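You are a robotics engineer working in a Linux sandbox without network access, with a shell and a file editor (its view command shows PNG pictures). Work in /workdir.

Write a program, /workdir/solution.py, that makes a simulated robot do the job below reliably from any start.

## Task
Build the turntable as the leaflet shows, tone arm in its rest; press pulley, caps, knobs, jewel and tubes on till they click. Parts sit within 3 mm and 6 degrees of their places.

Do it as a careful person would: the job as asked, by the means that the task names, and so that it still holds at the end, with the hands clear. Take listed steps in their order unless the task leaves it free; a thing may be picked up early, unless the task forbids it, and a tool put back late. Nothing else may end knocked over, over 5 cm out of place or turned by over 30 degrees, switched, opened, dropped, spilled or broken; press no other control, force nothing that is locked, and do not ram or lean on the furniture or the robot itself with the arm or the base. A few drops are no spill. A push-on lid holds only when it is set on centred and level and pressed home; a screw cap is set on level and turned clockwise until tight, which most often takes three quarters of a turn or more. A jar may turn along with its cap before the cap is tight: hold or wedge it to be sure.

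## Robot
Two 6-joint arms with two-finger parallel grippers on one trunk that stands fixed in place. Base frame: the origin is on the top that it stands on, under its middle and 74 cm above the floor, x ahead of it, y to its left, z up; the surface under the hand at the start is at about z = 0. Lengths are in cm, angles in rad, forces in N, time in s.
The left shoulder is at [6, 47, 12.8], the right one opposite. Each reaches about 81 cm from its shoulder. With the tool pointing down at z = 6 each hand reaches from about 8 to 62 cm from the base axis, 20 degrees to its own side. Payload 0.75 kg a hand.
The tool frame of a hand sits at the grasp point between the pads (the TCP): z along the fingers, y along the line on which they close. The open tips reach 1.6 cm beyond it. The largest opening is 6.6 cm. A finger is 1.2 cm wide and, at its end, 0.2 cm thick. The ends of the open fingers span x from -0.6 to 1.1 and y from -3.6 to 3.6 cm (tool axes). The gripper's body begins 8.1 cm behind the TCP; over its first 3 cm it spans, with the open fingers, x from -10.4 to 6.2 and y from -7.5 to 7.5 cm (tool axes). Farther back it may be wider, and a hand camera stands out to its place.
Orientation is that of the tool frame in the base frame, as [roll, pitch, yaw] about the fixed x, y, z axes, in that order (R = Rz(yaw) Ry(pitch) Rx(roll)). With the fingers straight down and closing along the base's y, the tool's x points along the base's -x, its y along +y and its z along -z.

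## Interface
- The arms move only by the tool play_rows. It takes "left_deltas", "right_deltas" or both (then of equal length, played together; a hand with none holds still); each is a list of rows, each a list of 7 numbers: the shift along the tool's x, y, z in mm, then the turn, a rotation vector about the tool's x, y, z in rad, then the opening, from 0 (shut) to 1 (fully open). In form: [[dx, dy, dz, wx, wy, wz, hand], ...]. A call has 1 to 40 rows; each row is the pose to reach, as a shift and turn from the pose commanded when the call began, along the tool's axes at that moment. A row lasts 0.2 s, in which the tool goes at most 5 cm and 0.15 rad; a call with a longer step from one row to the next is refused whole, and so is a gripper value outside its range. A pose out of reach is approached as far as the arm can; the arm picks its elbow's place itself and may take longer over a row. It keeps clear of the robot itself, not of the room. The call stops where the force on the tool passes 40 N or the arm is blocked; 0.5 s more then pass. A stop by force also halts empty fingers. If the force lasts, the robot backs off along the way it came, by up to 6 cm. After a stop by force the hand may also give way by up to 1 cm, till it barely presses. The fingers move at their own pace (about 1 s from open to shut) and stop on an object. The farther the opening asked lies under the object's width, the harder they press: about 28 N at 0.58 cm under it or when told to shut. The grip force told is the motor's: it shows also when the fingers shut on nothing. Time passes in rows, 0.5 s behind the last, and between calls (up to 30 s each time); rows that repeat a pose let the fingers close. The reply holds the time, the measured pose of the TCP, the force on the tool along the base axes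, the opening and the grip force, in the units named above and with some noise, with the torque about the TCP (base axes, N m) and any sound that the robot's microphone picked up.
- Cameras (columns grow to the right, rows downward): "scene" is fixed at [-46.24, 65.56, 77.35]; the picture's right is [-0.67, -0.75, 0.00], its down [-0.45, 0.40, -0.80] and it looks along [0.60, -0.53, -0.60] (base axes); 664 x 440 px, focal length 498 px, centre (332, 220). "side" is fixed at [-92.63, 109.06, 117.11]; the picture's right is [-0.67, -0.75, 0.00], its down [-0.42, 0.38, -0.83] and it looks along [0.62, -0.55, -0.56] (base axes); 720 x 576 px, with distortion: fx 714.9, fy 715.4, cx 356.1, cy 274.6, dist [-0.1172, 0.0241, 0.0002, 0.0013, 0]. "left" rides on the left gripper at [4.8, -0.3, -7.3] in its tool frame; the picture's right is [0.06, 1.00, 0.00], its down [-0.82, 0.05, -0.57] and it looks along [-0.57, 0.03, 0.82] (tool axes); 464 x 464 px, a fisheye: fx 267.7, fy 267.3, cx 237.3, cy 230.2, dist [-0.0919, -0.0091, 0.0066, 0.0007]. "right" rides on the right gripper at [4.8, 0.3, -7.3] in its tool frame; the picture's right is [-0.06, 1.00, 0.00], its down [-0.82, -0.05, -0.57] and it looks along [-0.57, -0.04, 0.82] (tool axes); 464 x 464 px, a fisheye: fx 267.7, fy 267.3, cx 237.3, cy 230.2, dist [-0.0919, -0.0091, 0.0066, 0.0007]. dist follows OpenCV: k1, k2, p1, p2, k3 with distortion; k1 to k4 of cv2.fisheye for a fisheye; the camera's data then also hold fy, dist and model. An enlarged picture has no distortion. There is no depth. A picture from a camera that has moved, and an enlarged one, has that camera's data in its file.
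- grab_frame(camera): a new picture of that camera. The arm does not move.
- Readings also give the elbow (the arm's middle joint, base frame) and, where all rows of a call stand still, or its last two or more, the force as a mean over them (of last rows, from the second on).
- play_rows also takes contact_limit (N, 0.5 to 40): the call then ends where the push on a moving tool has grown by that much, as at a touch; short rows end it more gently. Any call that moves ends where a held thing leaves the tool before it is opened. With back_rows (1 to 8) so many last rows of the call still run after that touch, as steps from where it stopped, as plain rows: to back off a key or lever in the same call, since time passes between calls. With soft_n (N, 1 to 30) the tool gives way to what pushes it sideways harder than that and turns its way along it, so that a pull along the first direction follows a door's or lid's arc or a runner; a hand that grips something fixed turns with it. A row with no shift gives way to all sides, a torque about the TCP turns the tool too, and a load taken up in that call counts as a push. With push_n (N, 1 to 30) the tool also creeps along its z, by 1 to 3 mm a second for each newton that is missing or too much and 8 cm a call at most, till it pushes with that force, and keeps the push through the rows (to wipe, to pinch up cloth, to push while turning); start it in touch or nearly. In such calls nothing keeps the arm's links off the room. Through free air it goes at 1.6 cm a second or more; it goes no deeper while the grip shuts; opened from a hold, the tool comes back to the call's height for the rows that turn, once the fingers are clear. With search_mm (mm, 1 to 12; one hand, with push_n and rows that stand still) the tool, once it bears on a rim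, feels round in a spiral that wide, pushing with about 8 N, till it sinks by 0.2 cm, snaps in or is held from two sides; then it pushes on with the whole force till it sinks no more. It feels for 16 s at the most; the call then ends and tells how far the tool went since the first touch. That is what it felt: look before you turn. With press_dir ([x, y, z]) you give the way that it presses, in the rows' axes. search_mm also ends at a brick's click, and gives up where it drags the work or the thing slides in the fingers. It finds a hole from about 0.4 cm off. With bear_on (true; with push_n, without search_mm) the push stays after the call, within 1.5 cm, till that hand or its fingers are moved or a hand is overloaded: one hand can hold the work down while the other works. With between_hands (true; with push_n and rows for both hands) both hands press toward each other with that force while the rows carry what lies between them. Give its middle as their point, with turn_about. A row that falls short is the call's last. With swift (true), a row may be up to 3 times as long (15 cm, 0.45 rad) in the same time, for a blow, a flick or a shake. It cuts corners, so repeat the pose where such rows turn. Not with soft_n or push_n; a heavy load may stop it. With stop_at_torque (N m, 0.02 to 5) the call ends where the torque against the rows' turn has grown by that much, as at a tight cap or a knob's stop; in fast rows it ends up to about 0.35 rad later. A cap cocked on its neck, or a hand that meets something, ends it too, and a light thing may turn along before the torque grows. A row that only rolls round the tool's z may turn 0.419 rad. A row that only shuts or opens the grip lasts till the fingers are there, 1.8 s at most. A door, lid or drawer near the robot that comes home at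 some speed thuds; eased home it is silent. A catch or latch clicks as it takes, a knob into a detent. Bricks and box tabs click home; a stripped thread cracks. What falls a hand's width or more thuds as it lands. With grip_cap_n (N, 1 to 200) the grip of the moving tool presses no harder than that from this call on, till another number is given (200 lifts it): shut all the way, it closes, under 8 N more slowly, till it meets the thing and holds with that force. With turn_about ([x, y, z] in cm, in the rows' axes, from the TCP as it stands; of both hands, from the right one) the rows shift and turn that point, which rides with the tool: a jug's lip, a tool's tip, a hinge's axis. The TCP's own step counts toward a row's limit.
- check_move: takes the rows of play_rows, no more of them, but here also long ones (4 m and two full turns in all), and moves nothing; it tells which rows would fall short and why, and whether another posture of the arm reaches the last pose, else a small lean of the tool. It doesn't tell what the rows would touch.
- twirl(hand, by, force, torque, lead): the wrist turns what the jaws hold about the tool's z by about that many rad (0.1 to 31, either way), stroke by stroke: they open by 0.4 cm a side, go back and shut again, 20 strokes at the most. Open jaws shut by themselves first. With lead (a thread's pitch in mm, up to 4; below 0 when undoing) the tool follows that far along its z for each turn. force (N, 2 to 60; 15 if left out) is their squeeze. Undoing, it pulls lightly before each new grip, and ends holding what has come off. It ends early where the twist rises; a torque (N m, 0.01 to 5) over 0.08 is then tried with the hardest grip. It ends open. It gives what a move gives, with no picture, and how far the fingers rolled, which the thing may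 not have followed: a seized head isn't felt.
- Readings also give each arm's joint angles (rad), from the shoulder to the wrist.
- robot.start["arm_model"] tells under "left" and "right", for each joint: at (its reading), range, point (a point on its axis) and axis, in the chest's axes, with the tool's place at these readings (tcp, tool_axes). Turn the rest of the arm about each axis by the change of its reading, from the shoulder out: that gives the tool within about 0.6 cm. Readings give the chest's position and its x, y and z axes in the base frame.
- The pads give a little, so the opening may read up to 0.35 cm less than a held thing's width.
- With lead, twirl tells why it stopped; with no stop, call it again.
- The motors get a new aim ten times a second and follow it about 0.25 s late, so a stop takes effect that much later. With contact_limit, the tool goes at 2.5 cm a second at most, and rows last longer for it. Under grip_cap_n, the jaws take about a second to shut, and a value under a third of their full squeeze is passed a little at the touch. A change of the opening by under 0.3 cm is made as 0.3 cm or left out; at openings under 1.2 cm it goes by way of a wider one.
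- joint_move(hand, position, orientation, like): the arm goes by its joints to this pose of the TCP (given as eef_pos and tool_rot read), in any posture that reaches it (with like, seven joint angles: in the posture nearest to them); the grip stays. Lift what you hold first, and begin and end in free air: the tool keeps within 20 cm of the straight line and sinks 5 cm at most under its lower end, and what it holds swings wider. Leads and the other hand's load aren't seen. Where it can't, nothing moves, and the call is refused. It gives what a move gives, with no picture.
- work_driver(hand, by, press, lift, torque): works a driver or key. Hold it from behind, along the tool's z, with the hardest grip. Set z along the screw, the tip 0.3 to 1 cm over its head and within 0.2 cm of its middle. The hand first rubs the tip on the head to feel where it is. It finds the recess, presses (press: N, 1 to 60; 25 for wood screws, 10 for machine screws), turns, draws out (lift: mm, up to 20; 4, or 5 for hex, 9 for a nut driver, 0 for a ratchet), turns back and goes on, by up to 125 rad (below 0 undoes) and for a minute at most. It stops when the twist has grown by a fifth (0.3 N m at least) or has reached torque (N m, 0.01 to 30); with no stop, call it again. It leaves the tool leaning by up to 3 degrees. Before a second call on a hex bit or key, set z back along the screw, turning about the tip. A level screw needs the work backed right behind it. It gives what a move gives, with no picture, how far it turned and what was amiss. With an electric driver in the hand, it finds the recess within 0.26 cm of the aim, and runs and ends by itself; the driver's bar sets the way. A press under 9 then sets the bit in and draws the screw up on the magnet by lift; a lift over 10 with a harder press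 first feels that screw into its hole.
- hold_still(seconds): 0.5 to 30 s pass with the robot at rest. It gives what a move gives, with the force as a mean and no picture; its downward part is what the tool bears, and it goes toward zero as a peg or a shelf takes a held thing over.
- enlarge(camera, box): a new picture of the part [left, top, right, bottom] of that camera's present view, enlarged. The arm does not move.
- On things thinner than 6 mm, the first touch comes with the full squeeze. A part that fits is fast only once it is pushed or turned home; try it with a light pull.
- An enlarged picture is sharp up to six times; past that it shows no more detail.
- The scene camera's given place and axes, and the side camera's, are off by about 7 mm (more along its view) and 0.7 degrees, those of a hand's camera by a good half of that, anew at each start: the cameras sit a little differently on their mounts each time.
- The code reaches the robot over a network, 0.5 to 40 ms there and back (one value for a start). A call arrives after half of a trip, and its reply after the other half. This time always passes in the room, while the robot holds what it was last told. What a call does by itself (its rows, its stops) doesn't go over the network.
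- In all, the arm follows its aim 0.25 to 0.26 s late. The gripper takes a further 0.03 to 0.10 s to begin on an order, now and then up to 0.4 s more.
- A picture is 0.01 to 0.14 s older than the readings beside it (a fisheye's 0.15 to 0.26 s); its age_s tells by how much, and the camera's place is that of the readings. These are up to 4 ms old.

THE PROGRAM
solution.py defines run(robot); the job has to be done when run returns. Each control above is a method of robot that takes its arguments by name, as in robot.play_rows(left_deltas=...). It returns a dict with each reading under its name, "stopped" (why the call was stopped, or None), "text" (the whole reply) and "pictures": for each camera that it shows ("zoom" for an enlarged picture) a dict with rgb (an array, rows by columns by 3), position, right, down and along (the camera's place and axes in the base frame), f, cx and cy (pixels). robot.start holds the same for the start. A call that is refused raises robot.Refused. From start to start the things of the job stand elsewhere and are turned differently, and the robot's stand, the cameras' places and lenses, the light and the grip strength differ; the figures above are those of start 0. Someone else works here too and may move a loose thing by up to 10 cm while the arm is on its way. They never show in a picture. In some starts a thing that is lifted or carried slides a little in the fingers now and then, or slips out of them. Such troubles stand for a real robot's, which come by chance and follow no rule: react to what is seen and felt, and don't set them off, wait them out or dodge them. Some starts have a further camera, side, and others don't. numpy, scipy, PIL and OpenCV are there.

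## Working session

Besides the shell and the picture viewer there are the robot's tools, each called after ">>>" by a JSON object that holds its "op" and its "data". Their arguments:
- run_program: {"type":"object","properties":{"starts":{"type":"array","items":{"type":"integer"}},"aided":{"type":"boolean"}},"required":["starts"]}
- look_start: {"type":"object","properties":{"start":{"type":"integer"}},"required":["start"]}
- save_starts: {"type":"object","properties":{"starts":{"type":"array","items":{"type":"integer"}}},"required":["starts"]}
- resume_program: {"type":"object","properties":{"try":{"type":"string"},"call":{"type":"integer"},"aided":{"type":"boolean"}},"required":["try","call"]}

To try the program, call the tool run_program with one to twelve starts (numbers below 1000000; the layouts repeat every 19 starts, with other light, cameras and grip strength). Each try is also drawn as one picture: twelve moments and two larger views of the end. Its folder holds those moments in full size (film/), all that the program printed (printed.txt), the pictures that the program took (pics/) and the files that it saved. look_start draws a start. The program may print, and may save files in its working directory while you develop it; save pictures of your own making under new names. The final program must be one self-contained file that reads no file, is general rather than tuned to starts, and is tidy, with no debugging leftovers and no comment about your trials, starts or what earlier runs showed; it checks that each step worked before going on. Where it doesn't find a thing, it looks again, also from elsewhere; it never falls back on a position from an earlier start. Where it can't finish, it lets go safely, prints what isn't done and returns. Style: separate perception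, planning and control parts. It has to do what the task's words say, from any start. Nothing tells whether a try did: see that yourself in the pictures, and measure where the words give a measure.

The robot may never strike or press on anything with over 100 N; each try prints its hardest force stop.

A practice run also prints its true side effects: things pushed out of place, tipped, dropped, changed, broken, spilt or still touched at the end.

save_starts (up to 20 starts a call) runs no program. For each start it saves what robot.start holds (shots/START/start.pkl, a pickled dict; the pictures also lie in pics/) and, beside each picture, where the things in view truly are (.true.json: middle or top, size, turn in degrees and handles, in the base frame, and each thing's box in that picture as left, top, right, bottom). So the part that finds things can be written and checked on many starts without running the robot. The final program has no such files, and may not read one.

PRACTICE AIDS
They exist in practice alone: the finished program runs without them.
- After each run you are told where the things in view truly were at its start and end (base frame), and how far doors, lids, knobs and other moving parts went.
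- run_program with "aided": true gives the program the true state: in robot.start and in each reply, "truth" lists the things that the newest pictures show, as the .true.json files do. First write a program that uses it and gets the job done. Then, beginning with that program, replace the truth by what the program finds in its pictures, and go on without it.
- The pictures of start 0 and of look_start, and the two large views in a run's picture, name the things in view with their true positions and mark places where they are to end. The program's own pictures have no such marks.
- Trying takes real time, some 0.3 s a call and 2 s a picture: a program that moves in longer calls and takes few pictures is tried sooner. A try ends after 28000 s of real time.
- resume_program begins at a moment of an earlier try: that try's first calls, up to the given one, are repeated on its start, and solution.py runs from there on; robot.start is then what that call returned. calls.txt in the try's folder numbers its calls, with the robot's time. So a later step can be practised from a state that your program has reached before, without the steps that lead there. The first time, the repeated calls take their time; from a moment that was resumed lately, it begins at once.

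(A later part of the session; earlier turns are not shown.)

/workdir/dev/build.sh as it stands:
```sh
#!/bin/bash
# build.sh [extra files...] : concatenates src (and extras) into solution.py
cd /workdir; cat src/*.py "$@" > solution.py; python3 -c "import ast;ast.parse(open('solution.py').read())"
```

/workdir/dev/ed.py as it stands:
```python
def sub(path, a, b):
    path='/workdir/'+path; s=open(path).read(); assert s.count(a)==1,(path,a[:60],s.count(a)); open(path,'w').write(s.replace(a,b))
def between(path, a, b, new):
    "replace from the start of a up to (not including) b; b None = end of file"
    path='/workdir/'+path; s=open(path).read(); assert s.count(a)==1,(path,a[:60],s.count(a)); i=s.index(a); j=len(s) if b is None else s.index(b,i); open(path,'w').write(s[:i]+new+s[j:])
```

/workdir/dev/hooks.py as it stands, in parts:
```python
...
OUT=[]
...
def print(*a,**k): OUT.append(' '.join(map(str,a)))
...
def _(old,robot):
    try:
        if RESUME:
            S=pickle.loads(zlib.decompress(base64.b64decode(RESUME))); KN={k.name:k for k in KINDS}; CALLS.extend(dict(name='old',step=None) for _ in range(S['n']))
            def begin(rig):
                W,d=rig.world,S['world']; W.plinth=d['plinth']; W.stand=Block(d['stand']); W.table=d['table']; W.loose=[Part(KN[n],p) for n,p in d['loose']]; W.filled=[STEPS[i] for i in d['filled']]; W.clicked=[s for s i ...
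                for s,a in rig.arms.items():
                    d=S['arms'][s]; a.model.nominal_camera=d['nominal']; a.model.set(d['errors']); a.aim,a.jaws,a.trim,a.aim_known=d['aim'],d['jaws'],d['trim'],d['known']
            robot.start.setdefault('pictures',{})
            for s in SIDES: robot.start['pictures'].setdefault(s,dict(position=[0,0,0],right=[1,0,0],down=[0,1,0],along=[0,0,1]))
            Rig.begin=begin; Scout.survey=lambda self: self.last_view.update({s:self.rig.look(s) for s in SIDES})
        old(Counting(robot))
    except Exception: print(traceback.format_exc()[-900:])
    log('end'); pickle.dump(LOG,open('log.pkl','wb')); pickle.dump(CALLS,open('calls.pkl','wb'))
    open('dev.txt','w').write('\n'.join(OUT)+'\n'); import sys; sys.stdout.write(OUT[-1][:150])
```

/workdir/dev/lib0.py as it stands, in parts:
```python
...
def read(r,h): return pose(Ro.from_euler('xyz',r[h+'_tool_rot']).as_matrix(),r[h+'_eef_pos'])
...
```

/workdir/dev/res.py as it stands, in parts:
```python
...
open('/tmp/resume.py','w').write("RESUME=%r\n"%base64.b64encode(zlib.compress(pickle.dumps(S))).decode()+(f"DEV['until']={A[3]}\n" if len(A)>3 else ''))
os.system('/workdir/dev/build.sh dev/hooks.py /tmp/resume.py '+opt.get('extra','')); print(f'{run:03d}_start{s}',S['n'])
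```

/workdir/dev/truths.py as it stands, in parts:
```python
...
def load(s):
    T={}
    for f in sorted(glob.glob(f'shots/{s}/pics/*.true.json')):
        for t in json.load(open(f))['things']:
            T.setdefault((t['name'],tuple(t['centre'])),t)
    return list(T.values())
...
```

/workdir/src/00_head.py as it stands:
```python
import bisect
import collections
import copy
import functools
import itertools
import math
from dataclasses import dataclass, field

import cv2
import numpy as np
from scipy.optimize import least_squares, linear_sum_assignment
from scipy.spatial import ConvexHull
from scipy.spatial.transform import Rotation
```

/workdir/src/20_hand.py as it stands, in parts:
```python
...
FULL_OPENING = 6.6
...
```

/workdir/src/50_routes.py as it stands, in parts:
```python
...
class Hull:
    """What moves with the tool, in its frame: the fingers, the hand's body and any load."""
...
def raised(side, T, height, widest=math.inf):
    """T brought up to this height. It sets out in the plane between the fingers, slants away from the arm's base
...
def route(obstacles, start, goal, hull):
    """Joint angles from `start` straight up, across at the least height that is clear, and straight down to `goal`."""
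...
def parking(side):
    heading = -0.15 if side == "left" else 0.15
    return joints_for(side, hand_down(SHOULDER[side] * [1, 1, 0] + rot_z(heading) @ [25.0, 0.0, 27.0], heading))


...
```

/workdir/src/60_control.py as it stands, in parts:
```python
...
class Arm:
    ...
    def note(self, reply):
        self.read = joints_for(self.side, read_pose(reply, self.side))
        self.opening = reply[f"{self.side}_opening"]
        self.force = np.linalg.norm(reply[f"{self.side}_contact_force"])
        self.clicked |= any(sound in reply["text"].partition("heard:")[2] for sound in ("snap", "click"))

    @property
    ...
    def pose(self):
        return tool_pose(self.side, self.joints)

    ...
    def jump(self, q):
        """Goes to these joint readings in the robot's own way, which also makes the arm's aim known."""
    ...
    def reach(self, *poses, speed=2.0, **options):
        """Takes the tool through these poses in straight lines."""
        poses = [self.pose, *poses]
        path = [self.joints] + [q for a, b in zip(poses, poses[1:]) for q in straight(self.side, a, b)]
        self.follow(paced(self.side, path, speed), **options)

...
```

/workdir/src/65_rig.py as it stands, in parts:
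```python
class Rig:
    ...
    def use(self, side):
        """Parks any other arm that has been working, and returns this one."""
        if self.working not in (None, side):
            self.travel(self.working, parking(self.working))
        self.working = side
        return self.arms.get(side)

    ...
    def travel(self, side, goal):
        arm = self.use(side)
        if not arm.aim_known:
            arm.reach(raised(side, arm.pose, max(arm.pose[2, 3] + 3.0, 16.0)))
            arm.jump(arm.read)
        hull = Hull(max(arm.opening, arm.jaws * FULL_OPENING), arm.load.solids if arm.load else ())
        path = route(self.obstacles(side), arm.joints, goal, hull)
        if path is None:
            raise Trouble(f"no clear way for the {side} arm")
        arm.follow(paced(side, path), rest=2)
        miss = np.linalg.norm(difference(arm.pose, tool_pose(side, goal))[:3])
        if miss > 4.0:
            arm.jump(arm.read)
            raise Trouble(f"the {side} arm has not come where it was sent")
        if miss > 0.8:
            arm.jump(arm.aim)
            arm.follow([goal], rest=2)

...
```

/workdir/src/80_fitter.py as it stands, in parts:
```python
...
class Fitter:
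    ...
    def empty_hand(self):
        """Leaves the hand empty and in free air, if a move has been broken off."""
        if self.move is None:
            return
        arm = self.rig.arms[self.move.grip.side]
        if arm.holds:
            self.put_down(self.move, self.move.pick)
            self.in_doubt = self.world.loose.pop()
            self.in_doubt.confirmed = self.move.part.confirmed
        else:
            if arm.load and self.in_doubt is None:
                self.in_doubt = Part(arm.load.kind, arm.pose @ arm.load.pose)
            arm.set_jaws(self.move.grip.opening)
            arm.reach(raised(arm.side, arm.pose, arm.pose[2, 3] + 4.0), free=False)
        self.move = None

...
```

```bash
cd /workdir; cat src/22_room.py; cat src/50_routes.py
```

```text
# =============================================================================
# The room: what else stands on the table, and where everything is
# =============================================================================

MAST = [Lathe([(5.0, 0.0), (5.0, 4.8), (3.8, 4.8), (3.8, 9.5)]), rod((0, 0, 8), (-19, 0, 60), 2.6)]
LEAFLET_STAND = Block([(x, y, z) for y in (-21.2, 21.2) for x, z in ((0, 0), (0, 0.5), (14.9, 26.3), (19.5, 0))])
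UNSEEN_STAND = Block([(x, y, z) for y in (-45.0, 45.0) for x, z in ((45, 0), (60, 26.3), (65, 0))])
TABLE_AREA = ((-10.0, 76.0), (-86.0, 86.0))     # the table lies within this
SAFE_AREA = ((-4.0, 66.0), (-56.0, 68.0))      # and no wall stands within this


def arm_base(side):
    x, y, _ = SHOULDER[side]
    return [post(x, y, [(7.5, 0.0), (7.5, 7.5), (5.5, 7.5), (5.5, 15.5)]), box((x - 20, x), (y - 7, y + 7), (0, 6))]


def base_margin(side, points):
    """How far these points of a hand stay outside the space that the robot keeps free about that arm's base."""
    radii = np.interp(points[:, 2], [0, 3, 6, 9, 12, 15, 18, 24], [9.4, 10.8, 12.0, 9.6, 7.3, 8.2, 8.6, 4.5])
    return (np.linalg.norm((points - SHOULDER[side])[:, :2], axis=1) - radii).min()


BASE_PLATES = [post(x, y, [(10.9, -1.0), (10.9, 0.6)]) for x, y, _ in SHOULDER.values()]


def arm_links(side, q):
    shoulder, elbow, wrist = joint_frames(side, q)[1][1:4]
    knee = shoulder + 30.0 * rot_z(q[0]) @ rot_y(q[1])[:, 2]
    return [rod(shoulder, knee, 3.8), rod(knee - 0.5 * (elbow - knee), elbow, 3.8), rod(elbow, wrist, 3.8)]


def whole_arm(side, q):
    return arm_links(side, q) + moved(fingers(FULL_OPENING) + HAND_BODY, tool_pose(side, q))


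@dataclass(eq=False)
class Part:
    kind: Kind
    pose: np.ndarray
    confirmed: bool = False     # views from several sides agree on it
    can_wait: bool = False      # it is in the way of nothing, and will still be in reach when it is due

    @property
    def solids(self):
        return moved(self.kind.solids, self.pose)

    @property
    def centre(self):
        return apply(self.pose, self.kind.centre)

    @property
    def level(self):
        """The height of what it rests on."""
        lowest = apply(self.pose, self.kind.points)[:, 2].min()
        return next((level for level in (0.0, DECK_HEIGHT) if abs(lowest - level) < 0.6), lowest)

    def matches(self, other):
        """Whether this is the same part in the same place."""
        return self.kind is other.kind and math.dist(self.centre, other.centre) < 0.7

    def lies_like(self, other):
        """Whether this is a part of the same kind in much the same posture."""
        alike = np.diag(self.pose[:3, :3].T @ other.pose[:3, :3])
        axis = abs(alike[2]) if self.kind.reversible else alike[2]
        return self.kind is other.kind and min(axis, (1.0, alike[0], abs(alike[0]))[self.kind.turns]) > 0.85


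class World:
    """What is known of the table and the things on it."""

    def __init__(self):
        self.plinth = None
        self.stand = UNSEEN_STAND
        self.table = SAFE_AREA
        self.loose = []      # parts that lie about
        self.filled = []     # seats that have their part
        self.clicked = []    # seats whose part has been heard to click
        self.missed = []     # parts that the fingers did not get where they had been seen

    def is_done(self, seat):
        return seat in self.filled and (seat in self.clicked or not seat.clicks)

    def vacate(self, seat):
        self.filled = [other for other in self.filled if other is not seat]
        self.clicked = [other for other in self.clicked if other is not seat]

    def furniture(self):
        return [self.stand, *MAST, *arm_base("left"), *arm_base("right")]

    def turntable(self):
        """The plinth with the parts fitted so far, in the plinth's frame."""
        return PLINTH + [solid for seat in self.filled for solid in seat.solids]

    def things(self, without=None):
        """The turntable and the loose parts, in the base frame."""
        solids = [] if self.plinth is None else moved(self.turntable(), self.plinth)
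        return solids + [solid for part in self.loose if part is not without for solid in part.solids]

    def beyond_deck(self, points):
        """How far points lie outside the deck, seen from above."""
        return (np.abs(apply(inverse(self.plinth), points)[..., :2]) - DECK_CORNER).max(-1)

    def outward(self, point):
        """The level direction from the nearest point of the deck to a point beside it."""
        local = apply(inverse(self.plinth), point)[:2]
        return self.plinth[:3, :2] @ unit(local - np.clip(local, -DECK_CORNER, DECK_CORNER))

    def tiles(self, kind):
        """Points within 5 cm of all the places where a part would not stand out against the table: on the deck,
        along the plinth's foot, on the platter and, if it is small, along the foot of the leaflet's stand."""
        deck = [(x, y, 0.0) for x in (-12.6, -4.2, 4.2, 12.6) for y in (-7.2, 0.0, 7.2)]
        foot = [(x, y, -DECK_HEIGHT) for x in (-18.0, -9.0, 0.0, 9.0, 18.0) for y in (-12.0, -4.0, 4.0, 12.0)
                if abs(x) > DECK_CORNER[0] or abs(y) > DECK_CORNER[1]]
        mat = np.array([(x, y, MAT_HEIGHT) for x in (-4.5, 4.5) for y in (-4.5, 4.5)])
        platters = [self.plinth @ seat.pose for seat in self.filled if seat.kind is PLATTER]
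        platters += [part.pose for part in self.loose if part.kind is PLATTER]
        by_stand = np.linspace(*self.stand.corners[[0, 4]], 6 if kind.extent < 1.6 else 0) - [2.0, 0.0, 0.0]
        return np.concatenate([apply(self.plinth, np.array(deck + foot)), by_stand, *(apply(T, mat) for T in platters)])

    def has_room_for(self, part):
        """Whether the part can be there without cutting into what is known, or hanging in the air."""
        points, beneath = apply(part.pose, part.kind.points), np.array([[*part.centre[:2], part.level]])
        return (nearest(self.things(), points, 0.0) > -0.6 and nearest(self.furniture(), part.centre[None], 0.1) > 0.0
                and (part.level < 1.5 or nearest(self.things(), beneath, 9.0) < 0.4 + 0.2 * part.kind.extent))

    def trust_in(self, part):
        """1, less for each vain attempt to take this part in this place, the more so in this posture."""
        return math.prod(0.88 if part.lies_like(other) else 0.94 for other in self.missed if part.matches(other))

    def missing(self):
        """The kinds of the parts that are neither fitted nor known to lie somewhere, one entry a part."""
        kinds = [seat.kind for seat in STEPS if seat not in self.filled]
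        for part in self.loose:
            if part.kind in kinds:
                kinds.remove(part.kind)
        return kinds

    def when_due(self, kind, tidied):
        """This world as it will be when the last part of a kind is due, and that part's seat.
        Unless `tidied`, the parts that are fitted by then also still lie about."""
        later = copy.copy(self)
        seat = [seat for seat in STEPS if seat.kind is kind][-1]
        later.filled = STEPS[:STEPS.index(seat)]
        later.loose = [part for part in self.loose if not tidied or KINDS.index(part.kind) >= KINDS.index(kind)]
        return later, seat

    def note_plinth(self, sighted):
        """Enters a sighted pose of the plinth, unless it bears out the known one."""
        if self.plinth is None or np.linalg.norm(difference(sighted, self.plinth) * [1, 1, 0, 0, 0, DECK_CORNER[0]]) > 0.7:
            self.plinth = sighted
            for part in self.loose:
                part.can_wait = False

    def take_note(self, part):
        """Enters a sighted part. Returns whether that told anything new."""
        for known in self.loose:
            if known.kind is part.kind and np.linalg.norm(known.centre - part.centre) < 1.8:
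                known.pose = part.pose
                return False
        if part.kind not in self.missing():
            return False
        self.loose.append(part)
        return True


# =============================================================================
# Planning: clearance, routes and viewpoints
# =============================================================================

CRUISE_GAP = 2.0      # kept from everything between two places
LOWEST_CRUISE = 7.0   # of the empty hand above the table, which clears any part that is not where it was seen
LONGEST_REACH = 59.6  # from the shoulder to the wrist
EASY_BEND = 2.09      # of the wrist, well short of its stop


class Hull:
    """What moves with the tool, in its frame: the fingers, the hand's body and any load."""

    BODY_POINTS = np.concatenate([solid.surface(1.5) for solid in HAND_BODY])
    GUARDED_BODY = np.concatenate([solid.edges(None, 1.0)[0] for solid in HAND_BODY[::2]])     # what the robot watches

    def __init__(self, opening, load=()):
        self.near = fingers(round(opening, 1)) + list(load)
        self.points = np.concatenate([self.BODY_POINTS] + [solid.surface(0.6) for solid in self.near])
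        self.guarded = np.concatenate([self.GUARDED_BODY] + [solid.corners for solid in self.near[:4]])
        self.loaded = bool(load)


@functools.lru_cache(maxsize=64)
def bare_hull(opening):
    return Hull(opening)


class Obstacles:
    """All that one arm must keep clear of. Gaps are counted from the nearest that is safe for each kind of thing."""

    FOOTING = 0.3     # the fingertips may come this much nearer to what they reach down to
    MARGIN = 0.8      # by which the furniture may be nearer than it is thought to be

    def __init__(self, side, world, without=None):
        things = world.things(without)
        self.side, self.table = side, world.table
        self.points = np.concatenate([np.zeros((0, 3))] + [solid.surface(0.3) for solid in things if solid.slim])
        self.broad = moved([solid for solid in things if not solid.slim] + BASE_PLATES, pose(-self.FOOTING * UP))
        self.furniture = world.furniture() + other_arm(side)
        self.finger_margin = self.MARGIN
        if without is not None:     # where the part is, the furniture is not
            self.finger_margin = nearest(self.furniture, apply(without.pose, without.kind.points), self.MARGIN)

    def from_walls(self, points):
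        (_, back), (right, left) = self.table
        return min(back - points[:, 0].max(), left - points[:, 1].max(), points[:, 1].min() - right)

    def gap(self, q, hull, most=CRUISE_GAP):
        """The clearance of the arm at these joint angles, up to `most`."""
        _, joints, T = joint_frames(self.side, q)
        hand = apply(T, hull.points)
        knee = SHOULDER[self.side] + 30.0 * rot_z(q[0]) @ rot_y(q[1])[:, 2]
        links = np.array([knee, *np.linspace(joints[2], joints[3], 6)])
        most = min(most, hand[:, 2].min() + self.FOOTING, self.from_walls(hand) - 1.0, self.from_walls(links) - 2.5)
        most = min(most, base_margin(self.side, apply(T, hull.guarded)) + 0.7)
        for points, margin in zip(np.split(hand, [len(hull.BODY_POINTS)]), (self.MARGIN, self.finger_margin)):
            most = nearest(self.furniture, points, most + margin) - margin
        most = nearest(self.furniture + self.broad, links, most + 4.0) - 4.0
        most = nearest(self.broad, hand, most)
        points = apply(inverse(T), self.points[np.abs(self.points - T[:3, 3]).max(1) < 24])
        most = nearest(hull.near, points, most)
        return nearest(HAND_BODY, points, most + 0.5) - 0.5


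def straight(side, start, end, step=1.0):
    """Joint angles along a straight move of the tool, without its start."""
    whole = difference(end, start)
    count = max(1, math.ceil(np.linalg.norm(whole[:3]) / step), math.ceil(np.linalg.norm(whole[3:]) / 0.05))
    return [joints_for(side, nudged(start, whole * k / count)) for k in range(1, count + 1)]


def raised(side, T, height, widest=math.inf):
    """T brought up to this height. It sets out in the plane between the fingers, slants away from the arm's base
    if that is near, and is drawn in as far as the arm's length, the bend of its wrist or `widest` asks."""
    most_bend = max(joints_for(side, T)[4] + 0.005, EASY_BEND)
    rise, away = max(height - T[2, 3], 0.0), (T[:3, 3] - SHOULDER[side]) * [1, 1, 0]
    edgewise = unit(np.cross(T[:3, 1], UP))
    slant = np.clip(min(0.7 * rise, 2 * (15.0 - np.linalg.norm(away))), 0.0, 4.0) * (T[2, 3] < 10.0)
    sideways = T[:3, 1] * [-1, -1, 0] * T[2, 1] / max(1 - T[2, 1] ** 2, 0.4) * min(rise, 1.5)
    T = shifted(T, UP * rise + sideways + edgewise * (edgewise @ unit(away)) * slant)
    wrist = T[:3, 3] - WRIST_TO_TOOL * T[:3, 2] - SHOULDER[side]
    out = math.hypot(wrist[0], wrist[1])
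    allowed = min(out, widest, math.sqrt(max(LONGEST_REACH ** 2 - wrist[2] ** 2, 1.0)))
    for left in np.arange(allowed, 0.0, -0.25):
        drawn_in = shifted(T, wrist * [1, 1, 0] * (left / out - 1))
        if joints_for(side, drawn_in)[4] < most_bend:
            return drawn_in
    return T


def rising(side, T, height):
    """Joint angles from T up to this height."""
    knee = raised(side, T, min(height, T[2, 3] + 5.0))
    return [joints_for(side, T)] + straight(side, T, knee) + straight(side, knee, raised(side, T, height))


def route(obstacles, start, goal, hull):
    """Joint angles from `start` straight up, across at the least height that is clear, and straight down to `goal`."""
    side = obstacles.side
    ends = tool_pose(side, start), tool_pose(side, goal)
    lowest = min(T[2, 3] for T in ends)
    if not hull.loaded and np.linalg.norm((ends[0] - ends[1])[:2, 3]) > 3.0:
        lowest = max(lowest, *(T[2, 3] - apply(T, hull.points)[:, 2].min() + LOWEST_CRUISE for T in ends))
    options = [(height, widest) for widest in (math.inf, 42.0, 30.0) for height in np.arange(lowest, 36.0, 2.0)]
    options.sort(key=lambda option: option[0] + max(60.0 - option[1], 0.0) / 3)
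    slack = 0.01 + np.max([[0.04, 0.0, 0.1, 0.04, 0.0, 0.04], *np.subtract([start, goal], JOINT_HIGH),
                           *np.subtract(JOINT_LOW, [start, goal])], 0)
    best = (-math.inf, None)
    for height, widest in options:
        rises = [rising(side, T, height) for T in ends]
        turns = [joints_for(side, raised(side, T, height, widest)) for T in ends]
        corners = [rises[0][-1], *turns, rises[1][-1]]
        across = [q for a, b in zip(corners, corners[1:]) for q in swing(side, a, b)]
        if not all(within_limits(q, slack) for q in rises[0] + turns + rises[1]):
            continue
        least = CRUISE_GAP
        for q in across[::-2] + [corners[0]]:
            least = obstacles.gap(q, hull, least)
            if least <= best[0]:
                break
        else:
            best = least, rises[0] + across + rises[1][::-1]
            if least > CRUISE_GAP - 1e-6:
                break
    return best[1] if best[0] > 0.2 else None


def swing(side, start, end):
    """Joint angles from `start` (left out) to `end`, all joints moving evenly."""
    count = math.ceil(np.abs((end - start) * [40, 40, 30, 14, 14, 8]).max() + 1e-9)
    return list(np.linspace(start, end, count + 1)[1:])


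def paced(side, path, speed=3.6):
    """The path in rows of at most `speed` cm that start and end gently."""
    poses = [tool_pose(side, q) for q in path]
    steps = [difference(b, a) for a, b in zip(poses, poses[1:])]
    along = np.cumsum([0.0] + [max(np.linalg.norm(step[:3]), 31 * np.linalg.norm(step[3:])) for step in steps])
    first, last, step = [0.0], [along[-1]], speed / 8
    while last[-1] - first[-1] > 2 * step:
        last.append(last[-1] - step)
        first.append(first[-1] + step)
        step = min(step * 1.8, speed)
    if last[-1] - first[-1] > step:
        first.append((first[-1] + last[-1]) / 2)
    return list(np.stack([np.interp(first[1:] + last[::-1], along, angles) for angles in np.transpose(path)], 1))


def parking(side):
    heading = -0.15 if side == "left" else 0.15
    return joints_for(side, hand_down(SHOULDER[side] * [1, 1, 0] + rot_z(heading) @ [25.0, 0.0, 27.0], heading))


def other_arm(side):
    """The solids of the other arm, which is parked while this one works."""
    other = SIDES[side == "left"]
    return whole_arm(other, parking(other))


def viewpoints(obstacles, camera, target, distances, leans=(-0.25, 0.0, 0.2, 0.4, 0.6), rolls=(0, 90, -90, 160, -160)):
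    """Joint angles at which the hand's camera has `target` in the clear part of its picture."""
    side, hull = obstacles.side, bare_hull(FULL_OPENING)
    for distance, lean, roll in itertools.product(distances, leans, rolls):
        turn = hand_down(target, heading_to(side, target), lean)[:3, :3] @ rot_z(math.radians(roll))
        q = joints_for(side, pose(target - turn @ (camera[:3, 3] + distance * unit(np.array([-0.15, 0.0, 1.0]))), turn))
        if within_limits(q) and q[2] < 2.55 and obstacles.gap(q, hull) > CRUISE_GAP - 1e-6:
            yield q


class Coverage:
    """How badly each place on the table still needs to be looked at."""

    def __init__(self, world, about=None):
        self.world = world
        self.cells = level_grid(((-6.0, 72.0), TABLE_AREA[1]), 2.0, 1.0)
        if about is None:
            self.need = np.where(inside(self.cells, ((1.0, 62.0), (-66.0, 72.0))), 1.0, 0.1)
        else:
            self.need = 0.003 + np.exp(-((self.cells - about)[..., :2] ** 2).sum(-1) / 300)
        self.tried = []

    def open_need(self):
        flat = self.cells.reshape(-1, 3)
        taken = np.min([solid.distance(flat - 0.7 * UP) for solid in self.world.furniture() + BASE_PLATES
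                        + self.world.things()], 0) < 0.0
        return self.need * ~taken.reshape(self.need.shape) * inside(self.cells, self.world.table, 3.0)

    def quality(self, view, q, solids):
        """How well each cell would show to the camera of `view` at these joint angles, 0 to 1."""
        camera = tool_pose(view.side, q) @ view.model.camera
        to_eye = camera[:3, 3] - self.cells
        worth = np.clip(4 * unit(to_eye)[..., 2] - 2.3, 0, 1) * np.clip((66 - np.linalg.norm(to_eye, axis=-1)) / 15, 0, 1)
        worth *= view.sample(~widened(~view.clear, 12), self.cells, camera) * view.picture.shows(
            apply(inverse(camera), self.cells), 14.0)
        worth[worth > 0] *= ~hidden_by(solids, camera[:3, 3], self.cells[worth > 0] - 0.9 * UP)
        return worth

    def best_view(self, views, obstacles, scenery):
        """The arm and joint angles for the next look. The arguments hold, by arm, any view of its camera,
        its obstacles and the solids that may stand in its camera's way."""
        need = self.open_need()
        target = self.cells[np.unravel_index(np.argmax(cv2.GaussianBlur(need, (0, 0), 3)), need.shape)]
        options = []
        for side in SIDES:
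            for q in viewpoints(obstacles[side], views[side].model.camera, target, (40.0, 28.0)):
                seen_before = sum(side == other and np.abs(q - past).max() < 0.3 for other, past in self.tried)
                options.append(((need * self.quality(views[side], q, scenery[side])).sum() / 4 ** seen_before, side, q))
        self.need *= 1 - 0.3 * np.exp(-((self.cells - target) ** 2).sum(-1) / 100)
        if not options:
            return None
        self.tried.append(max(options, key=lambda option: option[0])[1:])
        return self.tried[-1]

    def strike(self, view, solids, unknown):
        """Takes off what the view has shown, but for the places of the spots that are still unknown."""
        self.need *= 1 - 0.97 * self.quality(view, view.model.true_joints(view.read), solids)
        for spot in unknown:
            close = np.linalg.norm(self.cells - spot.point, axis=-1) < 3.0
            self.need[close] = np.maximum(self.need[close], 3.0 / len(self.tried))
```

```bash
cd /workdir; grep -h -B3 -A3 "pop" runs/04*_start*/dev.txt | cut -c1-260 | head -60; grep -l "pop" runs/*/dev.txt
```

```text
 hover 0.67 [19.71, -28.97, 0.79]
 held 0.64 [0.01, -0.01, 0.02] [0.0, 1.0, 0.0]
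 down [0.0, 0.18, 1.29] [0.66, 0.28] [-0.04, -0.02]
   ! 479 press_home  pop
 press 5,4,0 (-4,-2,28)  5,5,3 (-10,-3,14)  2,4,12 (-10,-5,-4) snap -3,-3,4 (-7,2,9) pop CLICK
7 knob call 482
 move  right 0 0 up seat [4.41, -17.75, 0.84] cost 1.02 cpu 0
 hover 0.8 [4.61, -17.38, 0.87]
--
 hover 0.64 [12.35, 8.06, 5.42]
 held 0.5 [-0.07, -0.01, -0.03] [0.0, 1.0, 0.0]
 down [-0.01, -0.0, 1.44] [0.37] [0.06, 0.02]
   ! 228 press_home  pop
 press 0,-2,4 (6,2,37)  2,-5,9 (-3,19,13)  6,-8,16 (-23,30,-16)  5,-8,26 (-26,31,-19) snap 0,0,0 (-22,29,-9) pop CLICK
2 idler wheel call 231
 move  left 0 0 up seat [15.31, 29.59, 0.39] cost 1.3 cpu 0
 hover 0.78 [15.49, 29.46, 0.52]
runs/035_start8/dev.txt
runs/043_start54/dev.txt
runs/048_start66/dev.txt
```

```bash
cd /workdir; python3 - <<'E'
exec(open('/workdir/dev/ed.py').read())
sub('src/60_control.py','''        self.clicked |= any(sound in reply["text"].partition("heard:")[2] for sound in ("snap", "click"))
''','''        for sound in re.findall("snap|click|pop", reply["text"].partition("heard:")[2]):
            self.clicked = sound != "pop"      # a push fit pops when it comes off again
''')
sub('src/00_head.py','import math\n','import math\nimport re\n')
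sub('src/22_room.py','''        by_stand = np.linspace(*self.stand.corners[[0, 4]], 6 if kind.extent < 1.6 else 0) - [2.0, 0.0, 0.0]
''','''        by_stand = np.linspace(*self.stand.corners[[0, 4]], 6 * (kind.extent < 1.6 and not kind.polished)) - [2.0, 0.0, 0.0]
''')
sub('src/22_room.py','and, if it is small, along the foot','and, if it is small and matt, along the foot')
sub('src/80_fitter.py','''            arm.reach(raised(arm.side, arm.pose, arm.pose[2, 3] + 4.0), free=False)
        self.move = None''','''            if arm.pose[2, 3] < 20.0:
                arm.reach(raised(arm.side, arm.pose, arm.pose[2, 3] + 4.0), free=False)
        self.move = None''')
E
grep -n "polished" src/*.py | head; grep -h "heard" runs/048_start66/calls.txt | head -3; python3 - <<'E'
import pickle
C=pickle.load(open('/workdir/runs/048_start66/calls.pkl','rb'))
import collections
print(collections.Counter(c.get('heard') for c in C))
E
cat src/70_scout.py
```

```text
src/15_kit.py:127:    polished: bool = False      # its outline is faint when it lies
src/15_kit.py:158:             lying_paint=gleam("steel", 1.6, 0.1, 3.3) + gleam("steel", 0.2, 3.4, 4.38), polished=True)
src/15_kit.py:167:               lying_paint=gleam("steel", 1.1, 0.06, 1.14), polished=True)
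src/15_kit.py:212:              [band("steel", 0.63, 3.98), band("steel", 0.08, 5.78)], [Hold(2.6, 1.3)], polished=True,
src/15_kit.py:234:                     lying_paint=gleam("steel", 1.25, 0.06, 1.24), polished=True)
src/22_room.py:117:        by_stand = np.linspace(*self.stand.corners[[0, 4]], 6 * (kind.extent < 1.6 and not kind.polished)) - [2.0, 0.0, 0.0]
src/39_parts.py:135:        edges = fit.support * min(1.0, in_picture / 0.6) / (0.7 if kind.polished and is_lying(part.pose) else 1.0)
Counter({None: 1099, 'snap': 10, 'thud': 9, 'pop': 1})
# =============================================================================
# Control: looking round
# =============================================================================

def believable(fit):
    return fit.support > 0.36 and fit.count > 150


class Scout:
    """Moves the cameras about to find the plinth, calibrate the arms and find the parts."""

    def __init__(self, rig):
        self.rig, self.world = rig, rig.world
        self.calibration = Calibration(rig.models)
        self.last_view = {}
        self.hints = []      # sightings that need a closer look
        self.hunches = {}    # parts that a closer look has left in doubt, with their scores

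    def look_from(self, side, q):
        """The view from these joint angles, or None if the arm does not get there."""
        if self.rig.arms[side].load is None:
            self.rig.arms[side].jaws = 1.0
        try:
            self.rig.travel(side, q)
        except Trouble as trouble:
            print(f"A viewpoint is left out: {trouble}")
            return None
        view = self.last_view[side] = self.rig.look(side)
        return view

    def find_plinth(self):
        """Looks over the middle of the table till the plinth shows. Returns that view and the fit."""
        for (x, y), side in itertools.product(((27, 0), (24, 12), (24, -12), (38, 0), (30, 25), (30, -25)), SIDES):
            options = viewpoints(self.rig.obstacles(side), self.rig.models[side].camera, np.array([x, y, DECK_HEIGHT]),
                                 (40.0,), (0.4, 0.6, 0.2, 0.8), (0,))
            view = next(filter(None, (self.look_from(side, q) for q in options)), None)
            if view and believable(fit := discover_plinth(view, self.world.turntable(), self.world.plinth)):
                self.world.note_plinth(on_table(view.camera @ fit.pose))
                return view, fit
        raise Defeat("the plinth is not to be found")

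    def calibrate(self):
        """Looks at the plinth in several postures of each arm, and maps the table from the same views."""
        view, fit = self.find_plinth()
        views = [view]
        self.learn(view, fit)
        for side in sorted(SIDES, key=lambda side: side != view.side):
            good = 0
            for view in filter(None, (self.look_from(side, q) for q in self.postures_to_calibrate(side))):
                views.append(view)
                if not good:
                    self.calibration.add_fingers(side, sight_fingers(view, [view.picture]))
                fit = sight_plinth(view, PLINTH, self.world.plinth, 2.0 if good > 1 else 6.0)
                if believable(fit):
                    self.learn(view, fit)
                    good += 1
                if good == 5:
                    break
            if good < 3:
                raise Defeat(f"the {side} camera does not make out the plinth")
        map_table(self.world, views)
        return views

    def learn(self, view, fit):
        self.calibration.add_plinth(view.side, view.read, fit)
        self.world.plinth = self.calibration.solve(self.world.plinth)

    def postures_to_calibrate(self, side):
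        """Joint angles that show the plinth, each as unlike those before as can be."""
        options = viewpoints(self.rig.obstacles(side), self.rig.models[side].camera, self.world.plinth[:3, 3],
                             (26.0, 36.0), (0.0, 0.2, 0.4, 0.6, 0.8), (0, 75, -75, 150, -150))
        options = sorted(options, key=lambda q: abs(q[5]) + q[1])
        return [options[i] for i in spread_out([q * [2, 2, 2, 1, 2, 0.6] for q in options], 9)]

    def search(self, wanted, ways, coverage, looks, views=None):
        """Looks over the table till no part of the wanted kinds is missing. Returns whether that came about.
        `ways` gives the postures to expect. If earlier `views` are given, the table is mapped further, too."""
        rig = self.rig
        for _ in range(looks):
            choice = coverage.best_view(self.last_view, {side: rig.obstacles(side) for side in SIDES},
                                        {side: rig.scenery(side) for side in SIDES})
            if view := choice and self.look_from(*choice):
                unknown = self.examine(view, ways)
                coverage.strike(view, self.in_view(view), unknown)
                if views is not None:
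                    views.append(view)
                    map_table(self.world, views)
                self.follow_hints()
            if not set(wanted) & set(self.world.missing()):
                return True
        return False

    def survey(self):
        """Calibrates the arms and finds the parts of the kit."""
        views, coverage = self.calibrate(), Coverage(self.world)
        if not self.search(KINDS, as_packed, coverage, 8, views):
            self.search(KINDS, as_fallen, coverage, 16, views)
        self.act_on_hunches()

    def find_again(self, kind, about):
        """Looks for a part that was last known near `about`: nearby first, then on the turntable, then everywhere.
        If that is in vain, all is gone over again in case the part leans on something."""
        first_looks = 1 if self.world.beyond_deck(about) < 0.0 else 2
        for ways in (as_fallen, as_propped):
            nearby = Coverage(self.world, about)
            for stage, (coverage, looks) in enumerate([(nearby, first_looks), (nearby, 8), (Coverage(self.world), 16)]):
                if self.search([kind], ways, coverage, looks) or self.search_tiles(kind, ways, about, stage):
                    break
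            self.act_on_hunches()
            if kind not in self.world.missing():
                return
        self.world.missed = []

    def views_of(self, point, distance, first=0):
        """Yields views of a point from above, each from another side than those before."""
        rig, things, options = self.rig, self.world.things(), []
        for leans, further in itertools.product(((0.0, 0.3, 0.6), (-0.3, -0.6), (0.9,)), (0.0, 7.0, 14.0, 21.0)):
            if len(options) < 4:
                options += [(side, q) for side in SIDES for q in viewpoints(
                    rig.obstacles(side), rig.models[side].camera, point, (distance + further,), leans, (0, 90, -90))]
        options.sort(key=lambda option: posture_cost(option[1]) + (option[0] != rig.working))
        eyes = [(tool_pose(side, q) @ rig.models[side].camera)[:3, 3] for side, q in options]
        clear = [i for i, eye in enumerate(eyes) if not hidden_by(things, eye, point[None])[0]]
        if len(clear) > 5:
            options, eyes = [options[i] for i in clear], [eyes[i] for i in clear]
        return filter(None, (self.look_from(*options[i]) for i in spread_out(eyes, 5)[first:]))

    def close_looks(self, part):
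        """Yields views of a part's place from up to five sides, each with an enlarged picture of it."""
        for view in self.views_of(part.centre, 19.0 + 0.7 * part.kind.extent):
            yield view, self.rig.zoom(view, part.centre, part.kind.extent + 2.0)

    def follow_hints(self):
        """Looks closely wherever a missing part has been glimpsed."""
        for hint in best_first(self.hints):
            part = hint.part
            if part.kind in self.world.missing() and self.world.has_room_for(part) and not any(map(part.matches, self.hunches)):
                self.inspect(part)
        self.hints = []

    def act_on_hunches(self):
        """Takes the parts that are still missing to be where they most likely showed."""
        for part in sorted(self.hunches, key=self.hunches.get, reverse=True):
            if part.kind in self.world.missing() and self.world.has_room_for(part):
                self.world.take_note(part)
        self.hunches = {}

    def inspect(self, glimpsed):
        """Looks at a thing from several sides, and enters the part on which the views agree."""
        inquiry, part, score = Inquiry(self.world, glimpsed), None, 0.0
        for count, (view, picture) in enumerate(self.close_looks(glimpsed), 1):
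            inquiry.add(Closeup(view, picture, self.in_view(view)))
            part, score, lead = inquiry.verdict()
            if count == 3 and score < SURE:
                inquiry.allow_for_props()
                part, score, lead = inquiry.verdict()
            too_low, enough = ((FAINT, 1.0), (0.0, SURE), (LIKELY, CONVINCING))[min(count, 3) - 1]
            if score < too_low or (score > enough and lead > 0.05):
                break
        if score > CONVINCING:
            self.world.take_note(part)
        elif score > LIKELY:
            self.hunches[part] = score

    def search_tiles(self, kind, ways, about, stage):
        """Goes over the world's tiles, from another side at each stage, and at first only near `about`.
        Returns whether the part is found."""
        tiles = self.world.tiles(kind)
        if stage == 0:
            tiles = tiles[np.linalg.norm((tiles - about)[:, :2], axis=1) < 20.0]
        while len(tiles):
            first = tiles[np.argmin(np.linalg.norm(tiles - about, axis=1))]
            near = np.linalg.norm(tiles - first, axis=1) < 13.0
            group, tiles = tiles[near], tiles[~near]
            if view := next(self.views_of(group.mean(0), 30.0, stage), None):
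                for tile in group:
                    closeup = Closeup(view, self.rig.zoom(view, tile, 5.0 + kind.extent), self.in_view(view))
                    self.believe(closeup.recognise(ways([kind]), tile, 5.0, tile[2]), [kind])
                self.follow_hints()
            if kind not in self.world.missing():
                return True
        return False

    def in_view(self, view, without=None):
        return self.rig.scenery(view.side, without) + arm_links(view.side, view.model.true_joints(view.read))[:2]

    def examine(self, view, ways):
        """Enlarges what the view shows besides the known things. Returns the spots that remain unknown."""
        for part in absent_parts(view, self.world, lambda part: self.in_view(view, part)):
            self.world.loose.remove(part)
        unknown = []
        while True:
            spots = [spot for spot in unexplained_spots(view, self.world, self.in_view(view))
                     if all(np.linalg.norm(spot.point - other.point) > 1.0 for other in unknown)]
            worthwhile = [spot for spot in spots if unit(view.camera[:3, 3] - spot.point)[2] > 0.72]
            if not worthwhile or not self.world.missing():
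                return unknown + spots
            spot = min(worthwhile, key=lambda spot: (not spot.whole, np.linalg.norm(spot.point - view.camera[:3, 3])))
            if not self.identify(view, spot, ways):
                unknown.append(spot)

    def identify(self, view, spot, ways):
        closeup = Closeup(view, self.rig.zoom(view, spot.point, spot.radius + 2.5), self.in_view(view))
        kinds = [kind for kind in KINDS if kind.extent < 2.2 * spot.radius + (1.0 if spot.whole else 2.5)]
        fallen = [kind for kind in kinds if ways is not as_packed and kind in self.world.missing()]
        groups = ways(fallen), as_packed(kind for kind in kinds if kind not in fallen)
        reach = min(spot.radius + 1.0, 5.0)
        return self.believe([each for group in groups for each in closeup.recognise(group, spot.point, reach, 0.0)], fallen)

    def believe(self, sightings, fallen):
        """Enters the best sighting if it is sure and not of a part that may have fallen; else it may become a hint.
        Returns whether that told anything new."""
        best = next((each for each in best_first(sightings) if each.score > LIKELY and self.world.has_room_for(each.part)), None)
        if best is None:
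            return False
        if best.score > SURE and best.part.kind not in fallen:
            return self.world.take_note(best.part)
        self.hints.append(best)
        return False
```

```bash
cd /workdir; python3 - <<'E'
exec(open('/workdir/dev/ed.py').read())
sub('src/65_rig.py','''        arm = self.use(side)
        if not arm.aim_known:
            arm.reach(raised(side, arm.pose, max(arm.pose[2, 3] + 3.0, 16.0)))
            arm.jump(arm.read)
        hull = Hull(max(arm.opening, arm.jaws * FULL_OPENING), arm.load.solids if arm.load else ())
        path = route(self.obstacles(side), arm.joints, goal, hull)
        if path is None:
''','''        """Takes an arm through free air to these joint angles. From a posture that no route leaves, it is first
        parked in the robot's own way."""
        arm, obstacles = self.use(side), self.obstacles(side)
        if not arm.aim_known:
            try:
                arm.reach(raised(side, arm.pose, max(arm.pose[2, 3] + 3.0, 16.0)))
            finally:
                arm.jump(arm.read)
        hull = Hull(max(arm.opening, arm.jaws * FULL_OPENING), arm.load.solids if arm.load else ())
        path = route(obstacles, arm.joints, goal, hull)
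        if path is None and route(obstacles, arm.joints, parking(side), hull) is None:
            arm.reach(raised(side, arm.pose, 26.0))
            arm.jump(parking(side))
            path = route(obstacles, arm.joints, goal, hull)
        if path is None:
''')
sub('dev/hooks.py',"    open('dev.txt','w')","    import resource; print('rss MB',resource.getrusage(resource.RUSAGE_SELF).ru_maxrss//1024); OUT[-2:]=OUT[:-3:-1]\n    open('dev.txt','w')")
E
dev/build.sh dev/hooks.py; cat dev/brief.sh; df -h /workdir | tail -1; du -sh runs
```

```text
r=$(printf %03d $1)
for d in /workdir/runs/${r}_start*; do f=$d/dev.txt; [ -f $f ] || continue; echo "== ${d##*start} clicks $(grep -c CLICK $f) pokes $(grep -c '^ poke' $f) moves $(grep -c '^ move' $f) downs $(grep -c '^ down' $f) $(head -30 $f | grep -m1 'search survey' | cut -c16-)"; grep -E "trying|  !|jump|left out|search find|Trace|Stopped" $f | cut -c1-110; done
/dev/vda        252G   15G   67G  18% /
13G	runs
```

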